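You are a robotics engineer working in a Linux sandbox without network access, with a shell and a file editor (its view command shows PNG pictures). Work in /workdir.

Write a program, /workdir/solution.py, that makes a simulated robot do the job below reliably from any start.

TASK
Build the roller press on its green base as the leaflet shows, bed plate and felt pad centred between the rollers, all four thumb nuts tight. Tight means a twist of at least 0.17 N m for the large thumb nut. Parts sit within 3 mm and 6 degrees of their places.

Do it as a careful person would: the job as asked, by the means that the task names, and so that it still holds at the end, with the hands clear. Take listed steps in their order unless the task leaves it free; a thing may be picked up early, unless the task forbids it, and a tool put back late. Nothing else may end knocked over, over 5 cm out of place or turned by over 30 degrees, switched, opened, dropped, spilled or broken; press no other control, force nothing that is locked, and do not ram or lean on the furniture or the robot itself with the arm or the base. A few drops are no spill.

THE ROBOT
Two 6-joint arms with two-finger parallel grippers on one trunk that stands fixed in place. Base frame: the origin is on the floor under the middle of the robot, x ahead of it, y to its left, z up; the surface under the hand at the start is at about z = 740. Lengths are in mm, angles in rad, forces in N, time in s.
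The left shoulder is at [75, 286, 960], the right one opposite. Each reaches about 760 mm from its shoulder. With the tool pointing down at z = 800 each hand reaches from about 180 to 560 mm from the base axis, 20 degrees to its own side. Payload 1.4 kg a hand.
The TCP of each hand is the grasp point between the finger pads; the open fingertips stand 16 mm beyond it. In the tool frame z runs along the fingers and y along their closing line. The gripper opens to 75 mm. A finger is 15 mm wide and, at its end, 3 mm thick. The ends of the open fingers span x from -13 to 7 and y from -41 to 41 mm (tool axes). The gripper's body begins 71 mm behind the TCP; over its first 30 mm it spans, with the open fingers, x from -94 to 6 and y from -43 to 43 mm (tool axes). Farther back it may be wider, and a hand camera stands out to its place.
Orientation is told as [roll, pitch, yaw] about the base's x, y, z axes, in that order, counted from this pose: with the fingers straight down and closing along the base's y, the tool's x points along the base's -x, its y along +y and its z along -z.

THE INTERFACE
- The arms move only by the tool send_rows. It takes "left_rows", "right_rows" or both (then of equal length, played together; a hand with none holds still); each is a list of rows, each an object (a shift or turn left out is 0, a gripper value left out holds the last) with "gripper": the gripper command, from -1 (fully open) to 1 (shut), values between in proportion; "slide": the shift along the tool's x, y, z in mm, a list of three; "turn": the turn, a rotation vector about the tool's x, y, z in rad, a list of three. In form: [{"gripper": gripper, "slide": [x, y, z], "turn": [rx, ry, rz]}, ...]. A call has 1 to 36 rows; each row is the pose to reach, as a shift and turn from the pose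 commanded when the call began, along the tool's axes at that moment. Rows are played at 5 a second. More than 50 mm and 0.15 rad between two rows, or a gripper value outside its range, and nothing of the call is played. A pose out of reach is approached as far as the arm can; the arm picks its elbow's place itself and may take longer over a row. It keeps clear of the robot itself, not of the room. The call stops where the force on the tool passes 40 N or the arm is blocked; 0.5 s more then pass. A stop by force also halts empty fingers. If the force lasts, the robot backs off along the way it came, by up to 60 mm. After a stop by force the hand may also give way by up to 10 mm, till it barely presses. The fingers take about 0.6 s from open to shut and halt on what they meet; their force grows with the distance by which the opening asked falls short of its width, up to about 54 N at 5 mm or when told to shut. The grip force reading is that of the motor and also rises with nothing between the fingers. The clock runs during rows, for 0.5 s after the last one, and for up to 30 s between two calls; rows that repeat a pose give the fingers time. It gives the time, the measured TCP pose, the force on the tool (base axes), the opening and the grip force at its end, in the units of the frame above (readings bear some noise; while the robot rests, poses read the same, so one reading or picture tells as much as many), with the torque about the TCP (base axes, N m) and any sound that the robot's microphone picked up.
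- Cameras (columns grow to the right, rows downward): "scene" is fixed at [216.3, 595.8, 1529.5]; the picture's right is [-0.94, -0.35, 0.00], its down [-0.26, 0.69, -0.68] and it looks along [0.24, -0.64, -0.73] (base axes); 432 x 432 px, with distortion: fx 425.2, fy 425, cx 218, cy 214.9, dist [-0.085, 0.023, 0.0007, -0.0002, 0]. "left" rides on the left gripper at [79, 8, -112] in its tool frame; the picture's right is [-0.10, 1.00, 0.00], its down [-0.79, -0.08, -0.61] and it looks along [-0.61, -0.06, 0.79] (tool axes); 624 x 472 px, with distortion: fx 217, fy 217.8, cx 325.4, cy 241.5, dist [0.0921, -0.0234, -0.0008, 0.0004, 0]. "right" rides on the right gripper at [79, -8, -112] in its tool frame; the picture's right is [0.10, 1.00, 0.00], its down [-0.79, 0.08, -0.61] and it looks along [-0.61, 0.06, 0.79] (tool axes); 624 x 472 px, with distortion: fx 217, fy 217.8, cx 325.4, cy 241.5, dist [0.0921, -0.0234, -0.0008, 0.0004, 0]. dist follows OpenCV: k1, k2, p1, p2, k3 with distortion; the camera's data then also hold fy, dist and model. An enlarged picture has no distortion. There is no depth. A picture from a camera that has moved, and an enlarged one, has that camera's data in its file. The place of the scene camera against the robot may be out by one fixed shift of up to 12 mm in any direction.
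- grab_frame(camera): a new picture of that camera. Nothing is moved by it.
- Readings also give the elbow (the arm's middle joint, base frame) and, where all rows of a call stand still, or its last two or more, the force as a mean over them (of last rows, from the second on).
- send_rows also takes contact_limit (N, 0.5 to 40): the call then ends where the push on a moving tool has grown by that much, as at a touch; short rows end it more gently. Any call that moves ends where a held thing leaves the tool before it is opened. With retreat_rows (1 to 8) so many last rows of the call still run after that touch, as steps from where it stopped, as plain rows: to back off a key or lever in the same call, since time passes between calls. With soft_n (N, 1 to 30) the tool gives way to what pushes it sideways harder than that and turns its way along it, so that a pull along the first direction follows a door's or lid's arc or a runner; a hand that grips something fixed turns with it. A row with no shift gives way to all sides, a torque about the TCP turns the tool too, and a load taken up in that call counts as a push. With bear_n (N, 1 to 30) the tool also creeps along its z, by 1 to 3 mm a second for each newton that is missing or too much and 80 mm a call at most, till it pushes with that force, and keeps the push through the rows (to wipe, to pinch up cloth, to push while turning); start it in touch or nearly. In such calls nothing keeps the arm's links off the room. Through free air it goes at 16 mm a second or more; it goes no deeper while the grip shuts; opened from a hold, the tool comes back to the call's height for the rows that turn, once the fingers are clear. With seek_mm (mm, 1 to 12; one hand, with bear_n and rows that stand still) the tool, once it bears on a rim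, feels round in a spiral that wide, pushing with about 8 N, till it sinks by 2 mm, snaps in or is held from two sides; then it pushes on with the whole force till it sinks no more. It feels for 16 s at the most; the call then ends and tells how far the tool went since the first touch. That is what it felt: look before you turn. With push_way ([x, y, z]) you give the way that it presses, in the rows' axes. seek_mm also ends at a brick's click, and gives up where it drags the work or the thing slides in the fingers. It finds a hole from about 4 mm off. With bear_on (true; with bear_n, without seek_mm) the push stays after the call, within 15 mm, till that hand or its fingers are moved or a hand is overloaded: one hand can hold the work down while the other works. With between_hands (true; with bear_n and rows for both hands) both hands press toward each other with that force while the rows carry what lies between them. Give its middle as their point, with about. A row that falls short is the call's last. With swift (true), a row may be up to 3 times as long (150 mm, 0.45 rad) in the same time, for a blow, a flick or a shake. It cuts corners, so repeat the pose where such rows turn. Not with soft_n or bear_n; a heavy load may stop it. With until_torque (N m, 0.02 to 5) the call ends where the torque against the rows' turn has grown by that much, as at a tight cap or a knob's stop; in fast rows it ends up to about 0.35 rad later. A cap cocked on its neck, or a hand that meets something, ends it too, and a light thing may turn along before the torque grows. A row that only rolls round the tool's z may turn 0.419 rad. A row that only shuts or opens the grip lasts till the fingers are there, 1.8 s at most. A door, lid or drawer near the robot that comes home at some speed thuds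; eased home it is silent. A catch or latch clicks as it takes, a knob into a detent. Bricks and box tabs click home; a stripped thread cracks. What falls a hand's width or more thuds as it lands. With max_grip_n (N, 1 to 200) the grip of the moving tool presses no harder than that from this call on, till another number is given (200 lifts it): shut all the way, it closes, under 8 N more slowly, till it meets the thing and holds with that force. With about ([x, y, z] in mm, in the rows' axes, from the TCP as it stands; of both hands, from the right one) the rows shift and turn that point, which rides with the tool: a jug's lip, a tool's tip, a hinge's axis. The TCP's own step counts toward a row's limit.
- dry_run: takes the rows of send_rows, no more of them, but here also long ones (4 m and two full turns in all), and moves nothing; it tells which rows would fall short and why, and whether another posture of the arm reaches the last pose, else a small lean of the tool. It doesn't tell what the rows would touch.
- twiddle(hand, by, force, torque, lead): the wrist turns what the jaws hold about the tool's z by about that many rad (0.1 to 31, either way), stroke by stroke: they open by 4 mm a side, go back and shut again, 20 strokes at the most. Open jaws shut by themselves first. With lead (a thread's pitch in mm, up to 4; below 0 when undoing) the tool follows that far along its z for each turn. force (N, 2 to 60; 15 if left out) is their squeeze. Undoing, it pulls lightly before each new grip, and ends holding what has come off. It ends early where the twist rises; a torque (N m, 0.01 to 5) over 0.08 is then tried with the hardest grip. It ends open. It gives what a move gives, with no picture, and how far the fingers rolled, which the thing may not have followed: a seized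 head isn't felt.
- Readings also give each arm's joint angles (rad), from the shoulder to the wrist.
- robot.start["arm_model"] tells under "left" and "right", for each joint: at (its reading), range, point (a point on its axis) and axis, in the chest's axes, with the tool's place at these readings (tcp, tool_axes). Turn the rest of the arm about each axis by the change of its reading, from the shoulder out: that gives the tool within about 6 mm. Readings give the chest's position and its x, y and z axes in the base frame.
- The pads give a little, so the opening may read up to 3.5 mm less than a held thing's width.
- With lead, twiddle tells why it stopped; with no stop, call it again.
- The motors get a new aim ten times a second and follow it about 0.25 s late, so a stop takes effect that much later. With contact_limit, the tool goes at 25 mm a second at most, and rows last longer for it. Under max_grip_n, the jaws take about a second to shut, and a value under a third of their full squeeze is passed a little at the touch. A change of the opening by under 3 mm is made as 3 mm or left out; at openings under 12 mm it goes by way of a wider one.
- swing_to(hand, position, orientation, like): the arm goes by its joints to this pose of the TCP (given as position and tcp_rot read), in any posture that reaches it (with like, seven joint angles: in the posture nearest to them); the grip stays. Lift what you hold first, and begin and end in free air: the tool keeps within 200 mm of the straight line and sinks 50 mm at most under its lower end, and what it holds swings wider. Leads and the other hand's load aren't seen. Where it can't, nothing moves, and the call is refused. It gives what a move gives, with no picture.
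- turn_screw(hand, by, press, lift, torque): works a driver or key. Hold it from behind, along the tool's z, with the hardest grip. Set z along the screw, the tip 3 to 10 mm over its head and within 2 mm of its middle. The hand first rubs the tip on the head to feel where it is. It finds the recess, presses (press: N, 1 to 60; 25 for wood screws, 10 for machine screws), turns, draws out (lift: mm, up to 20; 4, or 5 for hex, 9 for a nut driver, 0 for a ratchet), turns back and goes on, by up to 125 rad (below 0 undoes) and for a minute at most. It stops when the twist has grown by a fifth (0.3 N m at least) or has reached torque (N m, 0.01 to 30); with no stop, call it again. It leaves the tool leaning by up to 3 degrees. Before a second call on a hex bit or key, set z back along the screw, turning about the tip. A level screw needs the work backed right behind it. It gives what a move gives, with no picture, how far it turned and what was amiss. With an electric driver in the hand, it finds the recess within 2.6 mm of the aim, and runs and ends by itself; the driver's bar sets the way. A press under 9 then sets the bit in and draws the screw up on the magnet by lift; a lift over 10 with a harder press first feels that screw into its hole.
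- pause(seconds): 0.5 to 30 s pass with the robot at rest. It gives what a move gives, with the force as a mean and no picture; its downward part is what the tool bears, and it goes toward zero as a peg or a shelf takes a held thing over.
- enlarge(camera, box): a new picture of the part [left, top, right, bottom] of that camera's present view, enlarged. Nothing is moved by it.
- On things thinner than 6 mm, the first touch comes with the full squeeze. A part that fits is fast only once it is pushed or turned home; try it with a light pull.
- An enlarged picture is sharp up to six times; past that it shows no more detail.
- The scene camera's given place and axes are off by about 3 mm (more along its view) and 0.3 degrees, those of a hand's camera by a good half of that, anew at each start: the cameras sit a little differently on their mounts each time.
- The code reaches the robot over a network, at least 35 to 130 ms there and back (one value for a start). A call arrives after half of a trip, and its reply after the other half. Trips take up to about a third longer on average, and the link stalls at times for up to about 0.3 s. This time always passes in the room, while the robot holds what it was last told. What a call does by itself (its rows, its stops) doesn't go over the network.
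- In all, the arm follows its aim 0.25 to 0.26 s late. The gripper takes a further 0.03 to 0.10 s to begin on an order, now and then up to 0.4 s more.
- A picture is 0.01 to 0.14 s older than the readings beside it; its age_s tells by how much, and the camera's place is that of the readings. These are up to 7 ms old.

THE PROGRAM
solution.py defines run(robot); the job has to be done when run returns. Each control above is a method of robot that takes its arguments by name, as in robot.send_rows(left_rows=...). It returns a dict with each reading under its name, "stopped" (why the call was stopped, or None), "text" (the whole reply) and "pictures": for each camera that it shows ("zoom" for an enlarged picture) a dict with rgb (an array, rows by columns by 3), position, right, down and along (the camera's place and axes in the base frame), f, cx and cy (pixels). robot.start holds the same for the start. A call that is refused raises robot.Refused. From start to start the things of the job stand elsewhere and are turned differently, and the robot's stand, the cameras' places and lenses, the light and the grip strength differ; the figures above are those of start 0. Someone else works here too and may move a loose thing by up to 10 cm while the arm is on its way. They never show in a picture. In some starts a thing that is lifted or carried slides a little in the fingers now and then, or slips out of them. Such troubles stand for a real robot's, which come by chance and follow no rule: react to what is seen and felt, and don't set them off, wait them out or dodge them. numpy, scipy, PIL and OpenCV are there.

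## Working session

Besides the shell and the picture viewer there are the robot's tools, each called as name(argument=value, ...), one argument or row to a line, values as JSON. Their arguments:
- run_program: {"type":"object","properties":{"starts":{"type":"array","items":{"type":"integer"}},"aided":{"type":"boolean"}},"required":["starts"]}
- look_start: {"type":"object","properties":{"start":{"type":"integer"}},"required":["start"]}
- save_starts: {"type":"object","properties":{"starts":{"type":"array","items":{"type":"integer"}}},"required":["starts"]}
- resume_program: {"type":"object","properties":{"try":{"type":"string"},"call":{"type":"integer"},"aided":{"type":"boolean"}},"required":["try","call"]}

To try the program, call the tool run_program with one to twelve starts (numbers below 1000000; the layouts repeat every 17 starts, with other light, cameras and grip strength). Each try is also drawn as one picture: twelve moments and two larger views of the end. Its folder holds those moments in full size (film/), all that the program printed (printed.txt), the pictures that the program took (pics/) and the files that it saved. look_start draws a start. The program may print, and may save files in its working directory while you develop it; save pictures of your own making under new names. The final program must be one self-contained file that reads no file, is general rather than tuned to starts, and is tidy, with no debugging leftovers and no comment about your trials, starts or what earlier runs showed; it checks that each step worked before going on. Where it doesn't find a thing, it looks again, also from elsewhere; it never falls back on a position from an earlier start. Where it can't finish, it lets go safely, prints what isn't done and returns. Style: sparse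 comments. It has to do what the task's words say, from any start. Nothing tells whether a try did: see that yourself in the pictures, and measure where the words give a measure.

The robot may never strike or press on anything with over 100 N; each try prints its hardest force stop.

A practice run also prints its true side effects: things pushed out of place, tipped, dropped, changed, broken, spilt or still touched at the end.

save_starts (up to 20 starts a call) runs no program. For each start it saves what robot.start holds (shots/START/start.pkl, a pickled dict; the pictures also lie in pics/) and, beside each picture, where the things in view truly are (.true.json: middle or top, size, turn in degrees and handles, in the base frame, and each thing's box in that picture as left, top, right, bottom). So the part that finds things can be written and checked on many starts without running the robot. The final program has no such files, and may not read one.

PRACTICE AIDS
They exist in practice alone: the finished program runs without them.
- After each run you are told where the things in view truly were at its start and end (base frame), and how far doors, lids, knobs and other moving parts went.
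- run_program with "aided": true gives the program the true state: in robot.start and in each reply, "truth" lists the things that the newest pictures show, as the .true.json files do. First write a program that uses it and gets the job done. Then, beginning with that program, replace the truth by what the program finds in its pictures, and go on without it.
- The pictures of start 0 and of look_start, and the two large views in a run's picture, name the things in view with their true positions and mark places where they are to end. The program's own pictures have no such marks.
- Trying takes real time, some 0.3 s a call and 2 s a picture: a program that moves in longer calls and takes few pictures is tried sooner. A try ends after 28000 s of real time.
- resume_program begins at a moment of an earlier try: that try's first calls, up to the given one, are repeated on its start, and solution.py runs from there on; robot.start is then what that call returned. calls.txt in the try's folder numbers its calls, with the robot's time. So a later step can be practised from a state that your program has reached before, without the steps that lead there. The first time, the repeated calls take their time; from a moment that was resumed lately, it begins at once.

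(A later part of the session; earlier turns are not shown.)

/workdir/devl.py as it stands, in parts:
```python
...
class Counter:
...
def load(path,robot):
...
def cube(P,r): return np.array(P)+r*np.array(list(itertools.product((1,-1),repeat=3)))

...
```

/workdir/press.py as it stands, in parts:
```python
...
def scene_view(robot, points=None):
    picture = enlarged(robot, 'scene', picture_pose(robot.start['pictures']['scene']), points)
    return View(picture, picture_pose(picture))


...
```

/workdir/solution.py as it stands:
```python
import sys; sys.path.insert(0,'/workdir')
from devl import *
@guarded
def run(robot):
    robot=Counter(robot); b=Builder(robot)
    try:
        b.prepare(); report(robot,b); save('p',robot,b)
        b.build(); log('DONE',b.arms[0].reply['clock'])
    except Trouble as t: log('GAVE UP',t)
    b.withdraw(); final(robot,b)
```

run_program(
  starts=[105,107,115,114,113,103,108,112,104,109,116,118],
  aided=false,
)

```text
start 105: the program ran to its end; ended at 2578 s after 1177 calls; force stops 0; side effects: none; picture: runs/046_start105/film.png
truly, at the start (base frame, mm): green press base middle [516.0, 145.0, 808.0], turned -89.0 degrees; black saddle middle [306.0, 77.0, 765.0], turned -70.0 degrees; brass saddle middle [348.0, 462.0, 759.0], turned -93.0 degrees; red bar middle [340.0, -66.0, 754.0], turned 106.0 degrees; black saddle middle [280.0, 420.0, 756.0], turned -92.0 degrees; brass saddle middle [398.0, 499.0, 759.0], turned 127.0 degrees; red bar middle [397.0, -40.0, 754.0], turned -90.0 degrees; drive roller middle [520.0, 326.0, 773.0], turned -90.0 degrees; press bed plate middle [570.0, -125.0, 761.0], turned -90.0 degrees; hard felt pad middle [478.0, -100.0, 759.0], turned -90.0 degrees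; plain steel roller middle [520.0, 419.0, 773.0], turned -90.0 degrees; white spacer middle [472.0, -219.0, 761.0], turned -111.0 degrees; white spacer middle [510.0, -246.0, 761.0], turned -161.0 degrees; white spacer middle [334.0, -153.0, 761.0], turned 126.0 degrees; white spacer middle [412.0, -211.0, 761.0], turned -146.0 degrees; large thumb nut middle [355.0, 227.0, 756.0], turned -90.0 degrees
truly, at the end (base frame, mm): green press base middle [450.0, 134.0, 808.0], turned -89.0 degrees; black saddle middle [492.0, 134.0, 779.0], turned 91.0 degrees; brass saddle middle [493.0, 135.0, 829.0], turned -90.0 degrees; red bar middle [492.0, 134.0, 844.0], turned -90.0 degrees; black saddle middle [408.0, 133.0, 779.0], turned 91.0 degrees; brass saddle middle [408.0, 134.0, 829.0], turned 90.0 degrees; red bar middle [409.0, 133.0, 844.0], turned -90.0 degrees; drive roller middle [450.0, 134.0, 789.0], turned -89.0 degrees; press bed plate middle [451.0, 134.0, 808.0], turned -89.0 degrees; hard felt pad middle [450.0, 133.0, 814.0], turned -90.0 degrees; plain steel roller middle [450.0, 135.0, 831.0], turned 91.0 degrees; white spacer middle [408.0, 160.0, 807.0], turned -94.0 degrees; white spacer middle [408.0, 107.0, 807.0], turned -88.0 degrees; white spacer middle [493.0, 108.0, 807.0], turned 158.0 degrees; white spacer middle [493.0, 160.0, 807.0], turned -91.0 degrees; large thumb nut middle [409.0, 107.0, 856.0], turned 83.0 degrees

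start 107: the program ran to its end; ended at 2114 s after 991 calls; force stops 0; side effects: none; picture: runs/046_start107/film.png
truly, at the start (base frame, mm): green press base middle [455.0, 90.0, 808.0], turned -90.0 degrees; black saddle middle [267.0, 169.0, 765.0], turned -98.0 degrees; brass saddle middle [245.0, 371.0, 758.0], turned 170.0 degrees; red bar middle [282.0, -145.0, 754.0], turned -19.0 degrees; black saddle middle [305.0, 268.0, 765.0], turned 168.0 degrees; brass saddle middle [347.0, 380.0, 759.0], turned -90.0 degrees; red bar middle [348.0, -25.0, 754.0], turned 106.0 degrees; drive roller middle [470.0, 276.0, 773.0], turned -90.0 degrees; press bed plate middle [520.0, -175.0, 761.0], turned -90.0 degrees; hard felt pad middle [428.0, -150.0, 759.0], turned -90.0 degrees; plain steel roller middle [470.0, 369.0, 773.0], turned -90.0 degrees; white spacer middle [335.0, -265.0, 761.0], turned -77.0 degrees; white spacer middle [404.0, -328.0, 747.0], turned -180.0 degrees; white spacer middle [586.0, -202.0, 752.0], turned -167.0 degrees; white spacer middle [281.0, -183.0, 761.0], turned -89.0 degrees; large thumb nut middle [305.0, 177.0, 756.0], turned -90.0 degrees
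truly, at the end (base frame, mm): green press base middle [428.0, 91.0, 808.0], turned -90.0 degrees; black saddle middle [470.0, 92.0, 779.0], turned -90.0 degrees; brass saddle middle [471.0, 92.0, 829.0], turned -90.0 degrees; red bar middle [387.0, 91.0, 844.0], turned 90.0 degrees; black saddle middle [386.0, 91.0, 779.0], turned 90.0 degrees; brass saddle middle [387.0, 91.0, 829.0], turned 90.0 degrees; red bar middle [470.0, 92.0, 844.0], turned 90.0 degrees; drive roller middle [427.0, 92.0, 789.0], turned -90.0 degrees; press bed plate middle [428.0, 92.0, 808.0], turned -89.0 degrees; hard felt pad middle [428.0, 90.0, 814.0], turned -90.0 degrees; plain steel roller middle [428.0, 91.0, 831.0], turned -90.0 degrees; white spacer middle [471.0, 117.0, 807.0], turned 0.0 degrees; white spacer middle [386.0, 117.0, 807.0], turned -37.0 degrees; white spacer middle [387.0, 65.0, 807.0], turned -124.0 degrees; white spacer middle [470.0, 65.0, 807.0], turned -55.0 degrees; large thumb nut middle [470.0, 65.0, 856.0], turned 4.0 degrees

start 115: the program ran to its end; ended at 2177 s after 1038 calls; force stops 0; side effects: none; picture: runs/046_start115/film.png
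truly, at the start (base frame, mm): green press base middle [492.0, 133.0, 808.0], turned 111.0 degrees; black saddle middle [270.0, 325.0, 747.0], turned 82.0 degrees; brass saddle middle [305.0, 478.0, 759.0], turned 115.0 degrees; red bar middle [351.0, -3.0, 754.0], turned 142.0 degrees; black saddle middle [397.0, 320.0, 765.0], turned -90.0 degrees; brass saddle middle [413.0, 489.0, 759.0], turned 176.0 degrees; red bar middle [647.0, -38.0, 745.0], turned -96.0 degrees; drive roller middle [520.0, 326.0, 773.0], turned -90.0 degrees; press bed plate middle [570.0, -125.0, 761.0], turned -90.0 degrees; hard felt pad middle [478.0, -100.0, 759.0], turned -90.0 degrees; plain steel roller middle [520.0, 419.0, 773.0], turned -90.0 degrees; white spacer middle [322.0, -121.0, 761.0], turned 165.0 degrees; white spacer middle [388.0, -271.0, 752.0], turned 32.0 degrees; white spacer middle [637.0, -171.0, 752.0], turned 109.0 degrees; white spacer middle [449.0, -251.0, 761.0], turned 9.0 degrees; large thumb nut middle [355.0, 227.0, 756.0], turned -90.0 degrees
truly, at the end (base frame, mm): green press base middle [448.0, 119.0, 808.0], turned 110.0 degrees; black saddle middle [408.0, 105.0, 779.0], turned 110.0 degrees; brass saddle middle [408.0, 105.0, 829.0], turned 109.0 degrees; red bar middle [488.0, 133.0, 844.0], turned 111.0 degrees; black saddle middle [488.0, 134.0, 779.0], turned -70.0 degrees; brass saddle middle [488.0, 134.0, 829.0], turned 110.0 degrees; red bar middle [409.0, 105.0, 844.0], turned -70.0 degrees; drive roller middle [446.0, 119.0, 789.0], turned -70.0 degrees; press bed plate middle [448.0, 120.0, 808.0], turned -70.0 degrees; hard felt pad middle [449.0, 119.0, 814.0], turned -70.0 degrees; plain steel roller middle [447.0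, 119.0, 831.0], turned -70.0 degrees; white spacer middle [497.0, 110.0, 807.0], turned -134.0 degrees; white spacer middle [479.0, 159.0, 807.0], turned -26.0 degrees; white spacer middle [400.0, 129.0, 807.0], turned 100.0 degrees; white spacer middle [418.0, 80.0, 807.0], turned 45.0 degrees; large thumb nut middle [479.0, 158.0, 856.0], turned -148.0 degrees

start 114: the program ran to its end; ended at 2608 s after 1099 calls; force stops 0; side effects: none; picture: runs/046_start114/film.png
truly, at the start (base frame, mm): green press base middle [555.0, 90.0, 808.0], turned -90.0 degrees; black saddle middle [331.0, 172.0, 761.0], turned -56.0 degrees; brass saddle middle [369.0, 416.0, 759.0], turned -161.0 degrees; red bar middle [395.0, -90.0, 754.0], turned -90.0 degrees; black saddle middle [322.0, 289.0, 747.0], turned -107.0 degrees; brass saddle middle [447.0, 380.0, 759.0], turned -90.0 degrees; red bar middle [665.0, 67.0, 754.0], turned 165.0 degrees; drive roller middle [570.0, 276.0, 773.0], turned -90.0 degrees; press bed plate middle [620.0, -175.0, 761.0], turned -90.0 degrees; hard felt pad middle [528.0, -150.0, 759.0], turned -90.0 degrees; plain steel roller middle [570.0, 369.0, 773.0], turned -90.0 degrees; white spacer middle [570.0, -265.0, 761.0], turned 22.0 degrees; white spacer middle [464.0, -199.0, 761.0], turned -30.0 degrees; white spacer middle [408.0, -283.0, 761.0], turned 148.0 degrees; white spacer middle [526.0, -243.0, 761.0], turned -127.0 degrees; large thumb nut middle [405.0, 177.0, 756.0], turned -90.0 degrees
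truly, at the end (base frame, mm): green press base middle [445.0, 115.0, 808.0], turned -91.0 degrees; black saddle middle [487.0, 114.0, 779.0], turned 88.0 degrees; brass saddle middle [402.0, 116.0, 829.0], turned 89.0 degrees; red bar middle [393.0, -89.0, 754.0], turned -90.0 degrees; black saddle middle [403.0, 116.0, 779.0], turned -91.0 degrees; brass saddle middle [487.0, 114.0, 829.0], turned -91.0 degrees; red bar middle [486.0, 114.0, 848.0], turned 89.0 degrees; drive roller middle [445.0, 116.0, 789.0], turned -91.0 degrees; press bed plate middle [444.0, 114.0, 808.0], turned -91.0 degrees; hard felt pad middle [443.0, 113.0, 814.0], turned -92.0 degrees; plain steel roller middle [443.0, 116.0, 831.0], turned -91.0 degrees; white spacer middle [403.0, 142.0, 807.0], turned -84.0 degrees; white spacer middle [487.0, 139.0, 807.0], turned 134.0 degrees; white spacer middle [486.0, 87.0, 807.0], turned 153.0 degrees; large thumb nut middle [392.0, 284.0, 756.0], turned 134.0 degrees; large thumb nut middle [377.0, 363.0, 756.0], turned 121.0 degrees

start 113: the program ran to its end; ended at 2423 s after 1146 calls; force stops 0; side effects: none; picture: runs/046_start113/film.png
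truly, at the start (base frame, mm): green press base middle [455.0, 90.0, 808.0], turned -90.0 degrees; black saddle middle [237.0, 242.0, 763.0], turned -174.0 degrees; brass saddle middle [264.0, 389.0, 759.0], turned 89.0 degrees; red bar middle [303.0, -135.0, 754.0], turned 166.0 degrees; black saddle middle [218.0, 136.0, 747.0], turned -119.0 degrees; brass saddle middle [317.0, 391.0, 759.0], turned 75.0 degrees; red bar middle [411.0, -50.0, 754.0], turned -176.0 degrees; drive roller middle [470.0, 276.0, 773.0], turned -90.0 degrees; press bed plate middle [520.0, -175.0, 761.0], turned -90.0 degrees; hard felt pad middle [428.0, -150.0, 759.0], turned -90.0 degrees; plain steel roller middle [470.0, 369.0, 773.0], turned -90.0 degrees; white spacer middle [278.0, -260.0, 761.0], turned 79.0 degrees; white spacer middle [271.0, -228.0, 761.0], turned -99.0 degrees; white spacer middle [404.0, -245.0, 761.0], turned 18.0 degrees; white spacer middle [450.0, -255.0, 761.0], turned -98.0 degrees; large thumb nut middle [305.0, 177.0, 756.0], turned -90.0 degrees
truly, at the end (base frame, mm): green press base middle [399.0, 91.0, 808.0], turned -90.0 degrees; black saddle middle [442.0, 90.0, 779.0], turned -91.0 degrees; brass saddle middle [442.0, 90.0, 829.0], turned 89.0 degrees; red bar middle [358.0, 91.0, 844.0], turned -91.0 degrees; black saddle middle [357.0, 91.0, 779.0], turned 90.0 degrees; brass saddle middle [357.0, 90.0, 829.0], turned -91.0 degrees; red bar middle [441.0, 91.0, 844.0], turned 89.0 degrees; drive roller middle [399.0, 91.0, 789.0], turned -91.0 degrees; press bed plate middle [399.0, 90.0, 808.0], turned -89.0 degrees; hard felt pad middle [399.0, 90.0, 814.0], turned -90.0 degrees; plain steel roller middle [398.0, 90.0, 831.0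], turned -91.0 degrees; white spacer middle [442.0, 117.0, 807.0], turned -163.0 degrees; white spacer middle [441.0, 64.0, 807.0], turned -71.0 degrees; large thumb nut middle [441.0, 65.0, 856.0], turned 85.0 degrees; large thumb nut middle [357.0, 117.0, 856.0], turned -36.0 degrees; large thumb nut middle [441.0, 117.0, 856.0], turned -81.0 degrees

start 103: the program ran to its end; ended at 2578 s after 1242 calls; force stops 0; side effects: none; picture: runs/046_start103/film.png
truly, at the start (base frame, mm): green press base middle [505.0, 40.0, 808.0], turned -90.0 degrees; black saddle middle [272.0, 258.0, 747.0], turned -74.0 degrees; brass saddle middle [341.0, 355.0, 759.0], turned 141.0 degrees; red bar middle [363.0, -158.0, 754.0], turned 89.0 degrees; black saddle middle [397.0, 220.0, 765.0], turned -90.0 degrees; brass saddle middle [397.0, 330.0, 759.0], turned -90.0 degrees; red bar middle [556.0, -104.0, 754.0], turned 7.0 degrees; drive roller middle [520.0, 226.0, 773.0], turned -90.0 degrees; press bed plate middle [570.0, -225.0, 761.0], turned -90.0 degrees; hard felt pad middle [478.0, -200.0, 759.0], turned -90.0 degrees; plain steel roller middle [520.0, 319.0, 773.0], turned -90.0 degrees; white spacer middle [340.0, -357.0, 761.0], turned 93.0 degrees; white spacer middle [428.0, -319.0, 761.0], turned 179.0 degrees; white spacer middle [324.0, -292.0, 761.0], turned -180.0 degrees; white spacer middle [478.0, -301.0, 761.0], turned 66.0 degrees; large thumb nut middle [355.0, 127.0, 756.0], turned -90.0 degrees
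truly, at the end (base frame, mm): green press base middle [462.0, 49.0, 808.0], turned -91.0 degrees; black saddle middle [419.0, 50.0, 779.0], turned -91.0 degrees; brass saddle middle [504.0, 49.0, 829.0], turned -92.0 degrees; red bar middle [504.0, 49.0, 844.0], turned -92.0 degrees; black saddle middle [503.0, 48.0, 779.0], turned -91.0 degrees; brass saddle middle [420.0, 50.0, 829.0], turned -92.0 degrees; red bar middle [420.0, 50.0, 844.0], turned -92.0 degrees; drive roller middle [462.0, 49.0, 789.0], turned -91.0 degrees; press bed plate middle [463.0, 49.0, 808.0], turned -91.0 degrees; hard felt pad middle [462.0, 49.0, 814.0], turned -91.0 degrees; plain steel roller middle [460.0, 50.0, 831.0], turned -91.0 degrees; white spacer middle [505.0, 75.0, 807.0], turned 30.0 degrees; white spacer middle [419.0, 24.0, 807.0], turned 46.0 degrees; white spacer middle [503.0, 23.0, 807.0], turned 134.0 degrees; white spacer middle [420.0, 76.0, 807.0], turned -11.0 degrees; large thumb nut middle [419.0, 24.0, 856.0], turned 20.0 degrees

start 108: the program ran to its end; ended at 2666 s after 1208 calls; force stops 0; side effects: none; picture: runs/046_start108/film.png
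truly, at the start (base frame, mm): green press base middle [455.0, 140.0, 808.0], turned -90.0 degrees; black saddle middle [217.0, 198.0, 747.0], turned 92.0 degrees; brass saddle middle [295.0, 430.0, 759.0], turned -90.0 degrees; red bar middle [302.0, -67.0, 754.0], turned -104.0 degrees; black saddle middle [347.0, 320.0, 765.0], turned -90.0 degrees; brass saddle middle [358.0, 467.0, 759.0], turned 127.0 degrees; red bar middle [590.0, -6.0, 745.0], turned -69.0 degrees; drive roller middle [470.0, 326.0, 773.0], turned -90.0 degrees; press bed plate middle [520.0, -125.0, 761.0], turned -90.0 degrees; hard felt pad middle [428.0, -100.0, 759.0], turned -90.0 degrees; plain steel roller middle [470.0, 419.0, 773.0], turned -90.0 degrees; white spacer middle [272.0, -281.0, 747.0], turned -174.0 degrees; white spacer middle [378.0, -188.0, 761.0], turned -152.0 degrees; white spacer middle [316.0, -207.0, 761.0], turned 6.0 degrees; white spacer middle [341.0, -112.0, 761.0], turned -124.0 degrees; large thumb nut middle [305.0, 227.0, 756.0], turned -90.0 degrees
truly, at the end (base frame, mm): green press base middle [399.0, 83.0, 808.0], turned -90.0 degrees; black saddle middle [356.0, 84.0, 779.0], turned 90.0 degrees; brass saddle middle [356.0, 83.0, 829.0], turned 90.0 degrees; red bar middle [440.0, 83.0, 844.0], turned -91.0 degrees; black saddle middle [441.0, 83.0, 779.0], turned -91.0 degrees; brass saddle middle [441.0, 83.0, 829.0], turned 90.0 degrees; red bar middle [357.0, 83.0, 844.0], turned -91.0 degrees; drive roller middle [397.0, 83.0, 789.0], turned -91.0 degrees; press bed plate middle [399.0, 84.0, 808.0], turned -89.0 degrees; hard felt pad middle [398.0, 82.0, 814.0], turned -90.0 degrees; plain steel roller middle [398.0, 83.0,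 831.0], turned -90.0 degrees; white spacer middle [357.0, 110.0, 807.0], turned 142.0 degrees; white spacer middle [356.0, 57.0, 807.0], turned 93.0 degrees; white spacer middle [441.0, 109.0, 807.0], turned 27.0 degrees; white spacer middle [441.0, 58.0, 807.0], turned 89.0 degrees; large thumb nut middle [441.0, 57.0, 856.0], turned -140.0 degrees

start 112: the program ran to its end; ended at 2895 s after 1215 calls; force stops 0; side effects: none; picture: runs/046_start112/film.png
truly, at the start (base frame, mm): green press base middle [505.0, 90.0, 808.0], turned -90.0 degrees; black saddle middle [285.0, 167.0, 762.0], turned 25.0 degrees; brass saddle middle [305.0, 425.0, 759.0], turned -80.0 degrees; red bar middle [600.0, 24.0, 754.0], turned 72.0 degrees; black saddle middle [283.0, 254.0, 762.0], turned -149.0 degrees; brass saddle middle [397.0, 380.0, 759.0], turned -90.0 degrees; red bar middle [391.0, -123.0, 754.0], turned -70.0 degrees; drive roller middle [520.0, 276.0, 773.0], turned -90.0 degrees; press bed plate middle [570.0, -175.0, 761.0], turned -90.0 degrees; hard felt pad middle [478.0, -150.0, 759.0], turned -90.0 degrees; plain steel roller middle [520.0, 369.0, 773.0], turned -90.0 degrees; white spacer middle [462.0, -243.0, 761.0], turned -155.0 degrees; white spacer middle [418.0, -193.0, 761.0], turned 166.0 degrees; white spacer middle [468.0, -281.0, 761.0], turned 153.0 degrees; white spacer middle [382.0, -331.0, 747.0], turned 10.0 degrees; large thumb nut middle [355.0, 177.0, 756.0], turned -90.0 degrees
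truly, at the end (base frame, mm): green press base middle [453.0, 116.0, 808.0], turned -91.0 degrees; black saddle middle [496.0, 114.0, 779.0], turned 88.0 degrees; brass saddle middle [411.0, 117.0, 829.0], turned -91.0 degrees; red bar middle [412.0, 116.0, 844.0], turned 88.0 degrees; black saddle middle [411.0, 117.0, 779.0], turned -91.0 degrees; brass saddle middle [496.0, 115.0, 829.0], turned -91.0 degrees; red bar middle [495.0, 115.0, 844.0], turned -92.0 degrees; drive roller middle [451.0, 115.0, 789.0], turned -92.0 degrees; press bed plate middle [454.0, 114.0, 808.0], turned -91.0 degrees; hard felt pad middle [454.0, 114.0, 814.0], turned -91.0 degrees; plain steel roller middle [452.0, 116.0, 831.0], turned -91.0 degrees; white spacer middle [497.0, 141.0, 807.0], turned 127.0 degrees; white spacer middle [496.0, 89.0, 807.0], turned -137.0 degrees; white spacer middle [412.0, 142.0, 807.0], turned -130.0 degrees; large thumb nut middle [495.0, 89.0, 856.0], turned 23.0 degrees; large thumb nut middle [411.0, 90.0, 856.0], turned 90.0 degrees

start 104: the program ran to its end; ended at 2489 s after 1127 calls; force stops 0; side effects: none; picture: runs/046_start104/film.png
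truly, at the start (base frame, mm): green press base middle [555.0, 40.0, 808.0], turned -90.0 degrees; black saddle middle [406.0, 216.0, 765.0], turned -177.0 degrees; brass saddle middle [357.0, 375.0, 759.0], turned 33.0 degrees; red bar middle [395.0, -140.0, 754.0], turned -90.0 degrees; black saddle middle [365.0, 115.0, 765.0], turned -86.0 degrees; brass saddle middle [457.0, 393.0, 759.0], turned -9.0 degrees; red bar middle [461.0, -164.0, 754.0], turned -60.0 degrees; drive roller middle [570.0, 226.0, 773.0], turned -90.0 degrees; press bed plate middle [620.0, -225.0, 761.0], turned -90.0 degrees; hard felt pad middle [528.0, -200.0, 759.0], turned -90.0 degrees; plain steel roller middle [570.0, 319.0, 773.0], turned -90.0 degrees; white spacer middle [427.0, -241.0, 761.0], turned -157.0 degrees; white spacer middle [460.0, -244.0, 761.0], turned -101.0 degrees; white spacer middle [693.0, -292.0, 752.0], turned 36.0 degrees; white spacer middle [518.0, -290.0, 761.0], turned -45.0 degrees; large thumb nut middle [405.0, 127.0, 756.0], turned -90.0 degrees
truly, at the end (base frame, mm): green press base middle [421.0, 68.0, 808.0], turned -91.0 degrees; black saddle middle [378.0, 69.0, 779.0], turned 89.0 degrees; brass saddle middle [462.0, 67.0, 829.0], turned 89.0 degrees; red bar middle [463.0, 67.0, 844.0], turned 88.0 degrees; black saddle middle [463.0, 67.0, 779.0], turned 89.0 degrees; brass saddle middle [378.0, 69.0, 829.0], turned -92.0 degrees; red bar middle [379.0, 69.0, 844.0], turned 88.0 degrees; drive roller middle [419.0, 68.0, 789.0], turned -92.0 degrees; press bed plate middle [421.0, 66.0, 808.0], turned -92.0 degrees; hard felt pad middle [422.0, 66.0, 814.0], turned -90.0 degrees; plain steel roller middle [421.0, 68.0, 831.0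], turned -91.0 degrees; white spacer middle [464.0, 93.0, 807.0], turned -155.0 degrees; white spacer middle [379.0, 43.0, 807.0], turned 122.0 degrees; white spacer middle [380.0, 94.0, 807.0], turned 46.0 degrees; white spacer middle [463.0, 41.0, 807.0], turned -13.0 degrees; large thumb nut middle [462.0, 41.0, 856.0], turned -163.0 degrees

start 109: the program ran to its end; ended at 1948 s after 902 calls; force stops 0; side effects: none; picture: runs/046_start109/film.png
truly, at the start (base frame, mm): green press base middle [505.0, 190.0, 808.0], turned -90.0 degrees; black saddle middle [283.0, 369.0, 756.0], turned -88.0 degrees; brass saddle middle [318.0, 482.0, 759.0], turned -17.0 degrees; red bar middle [332.0, 32.0, 754.0], turned -12.0 degrees; black saddle middle [455.0, 577.0, 765.0], turned 41.0 degrees; brass saddle middle [397.0, 480.0, 759.0], turned -90.0 degrees; red bar middle [397.0, 10.0, 754.0], turned -90.0 degrees; drive roller middle [520.0, 376.0, 773.0], turned -90.0 degrees; press bed plate middle [570.0, -75.0, 761.0], turned -90.0 degrees; hard felt pad middle [478.0, -50.0, 759.0], turned -90.0 degrees; plain steel roller middle [520.0, 469.0, 773.0], turned -90.0 degrees; white spacer middle [485.0, -192.0, 761.0], turned 70.0 degrees; white spacer middle [501.0, -138.0, 761.0], turned 142.0 degrees; white spacer middle [353.0, -118.0, 761.0], turned 158.0 degrees; white spacer middle [379.0, -167.0, 761.0], turned 43.0 degrees; large thumb nut middle [355.0, 277.0, 756.0], turned -90.0 degrees
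truly, at the end (base frame, mm): green press base middle [450.0, 178.0, 808.0], turned -90.0 degrees; black saddle middle [492.0, 179.0, 779.0], turned -90.0 degrees; brass saddle middle [408.0, 178.0, 829.0], turned 90.0 degrees; red bar middle [492.0, 179.0, 844.0], turned 91.0 degrees; black saddle middle [408.0, 177.0, 779.0], turned -90.0 degrees; brass saddle middle [493.0, 179.0, 829.0], turned 90.0 degrees; red bar middle [409.0, 178.0, 844.0], turned 90.0 degrees; drive roller middle [449.0, 178.0, 789.0], turned -89.0 degrees; press bed plate middle [451.0, 177.0, 808.0], turned -90.0 degrees; hard felt pad middle [450.0, 178.0, 814.0], turned -89.0 degrees; plain steel roller middle [449.0, 178.0, 831.0], turned -90.0 degrees; white spacer middle [408.0, 204.0, 807.0], turned 114.0 degrees; white spacer middle [408.0, 152.0, 807.0], turned 172.0 degrees; white spacer middle [493.0, 153.0, 807.0], turned -169.0 degrees; white spacer middle [492.0, 205.0, 807.0], turned 93.0 degrees; large thumb nut middle [492.0, 153.0, 856.0], turned 101.0 degrees

start 116: the program ran to its end; ended at 2532 s after 1213 calls; force stops 0; side effects: none; picture: runs/046_start116/film.png
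truly, at the start (base frame, mm): green press base middle [555.0, 140.0, 808.0], turned -90.0 degrees; black saddle middle [342.0, 219.0, 764.0], turned 164.0 degrees; brass saddle middle [341.0, 454.0, 756.0], turned 109.0 degrees; red bar middle [698.0, -46.0, 745.0], turned -93.0 degrees; black saddle middle [339.0, 385.0, 763.0], turned -14.0 degrees; brass saddle middle [435.0, 467.0, 759.0], turned -99.0 degrees; red bar middle [389.0, -57.0, 754.0], turned 27.0 degrees; drive roller middle [570.0, 326.0, 773.0], turned -90.0 degrees; press bed plate middle [620.0, -125.0, 761.0], turned -90.0 degrees; hard felt pad middle [528.0, -100.0, 759.0], turned -90.0 degrees; plain steel roller middle [570.0, 419.0, 773.0], turned -90.0 degrees; white spacer middle [373.0, -256.0, 761.0], turned -174.0 degrees; white spacer middle [425.0, -183.0, 761.0], turned -152.0 degrees; white spacer middle [524.0, -185.0, 761.0], turned 163.0 degrees; white spacer middle [681.0, -136.0, 752.0], turned 161.0 degrees; large thumb nut middle [425.0, 240.0, 756.0], turned 59.0 degrees
truly, at the end (base frame, mm): green press base middle [428.0, 83.0, 808.0], turned -89.0 degrees; black saddle middle [386.0, 83.0, 779.0], turned 90.0 degrees; brass saddle middle [386.0, 83.0, 829.0], turned 90.0 degrees; red bar middle [386.0, 83.0, 844.0], turned 89.0 degrees; black saddle middle [471.0, 83.0, 779.0], turned 90.0 degrees; brass saddle middle [471.0, 83.0, 829.0], turned -90.0 degrees; red bar middle [470.0, 83.0, 844.0], turned 91.0 degrees; drive roller middle [428.0, 83.0, 789.0], turned -90.0 degrees; press bed plate middle [428.0, 83.0, 808.0], turned -90.0 degrees; hard felt pad middle [427.0, 83.0, 814.0], turned -90.0 degrees; plain steel roller middle [428.0, 83.0, 831.0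], turned -90.0 degrees; white spacer middle [471.0, 110.0, 807.0], turned -108.0 degrees; white spacer middle [471.0, 57.0, 807.0], turned -1.0 degrees; white spacer middle [386.0, 58.0, 807.0], turned -162.0 degrees; white spacer middle [387.0, 109.0, 807.0], turned 143.0 degrees; large thumb nut middle [386.0, 109.0, 856.0], turned 172.0 degrees
/workdir/press.py:23: RuntimeWarning: invalid value encountered in arccos
  f = lambda s, i: '%.0f°/%.2f' % (np.degrees(np.arccos(-s.tools[i][2, 2])), arm.solve(s.tools[i])[2])

start 118: the program ran to its end; ended at 2075 s after 1024 calls; force stops 0; side effects: none; picture: runs/046_start118/film.png
truly, at the start (base frame, mm): green press base middle [555.0, 40.0, 808.0], turned -90.0 degrees; black saddle middle [331.0, 163.0, 762.0], turned -144.0 degrees; brass saddle middle [392.0, 371.0, 759.0], turned -91.0 degrees; red bar middle [381.0, -160.0, 754.0], turned -97.0 degrees; black saddle middle [321.0, -50.0, 747.0], turned -70.0 degrees; brass saddle middle [454.0, 354.0, 759.0], turned 60.0 degrees; red bar middle [494.0, -111.0, 754.0], turned -176.0 degrees; drive roller middle [570.0, 226.0, 773.0], turned -90.0 degrees; press bed plate middle [620.0, -225.0, 761.0], turned -90.0 degrees; hard felt pad middle [528.0, -200.0, 759.0], turned -90.0 degrees; plain steel roller middle [570.0, 319.0, 773.0], turned -90.0 degrees; white spacer middle [368.0, -318.0, 761.0], turned -50.0 degrees; white spacer middle [432.0, -241.0, 761.0], turned -106.0 degrees; white spacer middle [538.0, -293.0, 761.0], turned 175.0 degrees; white spacer middle [500.0, -332.0, 761.0], turned 154.0 degrees; large thumb nut middle [405.0, 127.0, 756.0], turned -90.0 degrees
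truly, at the end (base frame, mm): green press base middle [421.0, 38.0, 808.0], turned -91.0 degrees; black saddle middle [463.0, 37.0, 779.0], turned -91.0 degrees; brass saddle middle [463.0, 37.0, 829.0], turned -91.0 degrees; red bar middle [379.0, 39.0, 844.0], turned -92.0 degrees; black saddle middle [378.0, 39.0, 779.0], turned 89.0 degrees; brass saddle middle [378.0, 38.0, 829.0], turned -92.0 degrees; red bar middle [462.0, 37.0, 844.0], turned -91.0 degrees; drive roller middle [420.0, 38.0, 789.0], turned -92.0 degrees; press bed plate middle [420.0, 38.0, 808.0], turned -90.0 degrees; hard felt pad middle [420.0, 37.0, 814.0], turned -91.0 degrees; plain steel roller middle [420.0, 38.0, 831.0], turned -91.0 degrees; white spacer middle [378.0, 12.0, 807.0], turned 82.0 degrees; white spacer middle [379.0, 64.0, 807.0], turned 150.0 degrees; white spacer middle [463.0, 64.0, 807.0], turned 103.0 degrees; white spacer middle [462.0, 11.0, 807.0], turned 176.0 degrees; large thumb nut middle [462.0, 11.0, 856.0], turned 18.0 degrees
```

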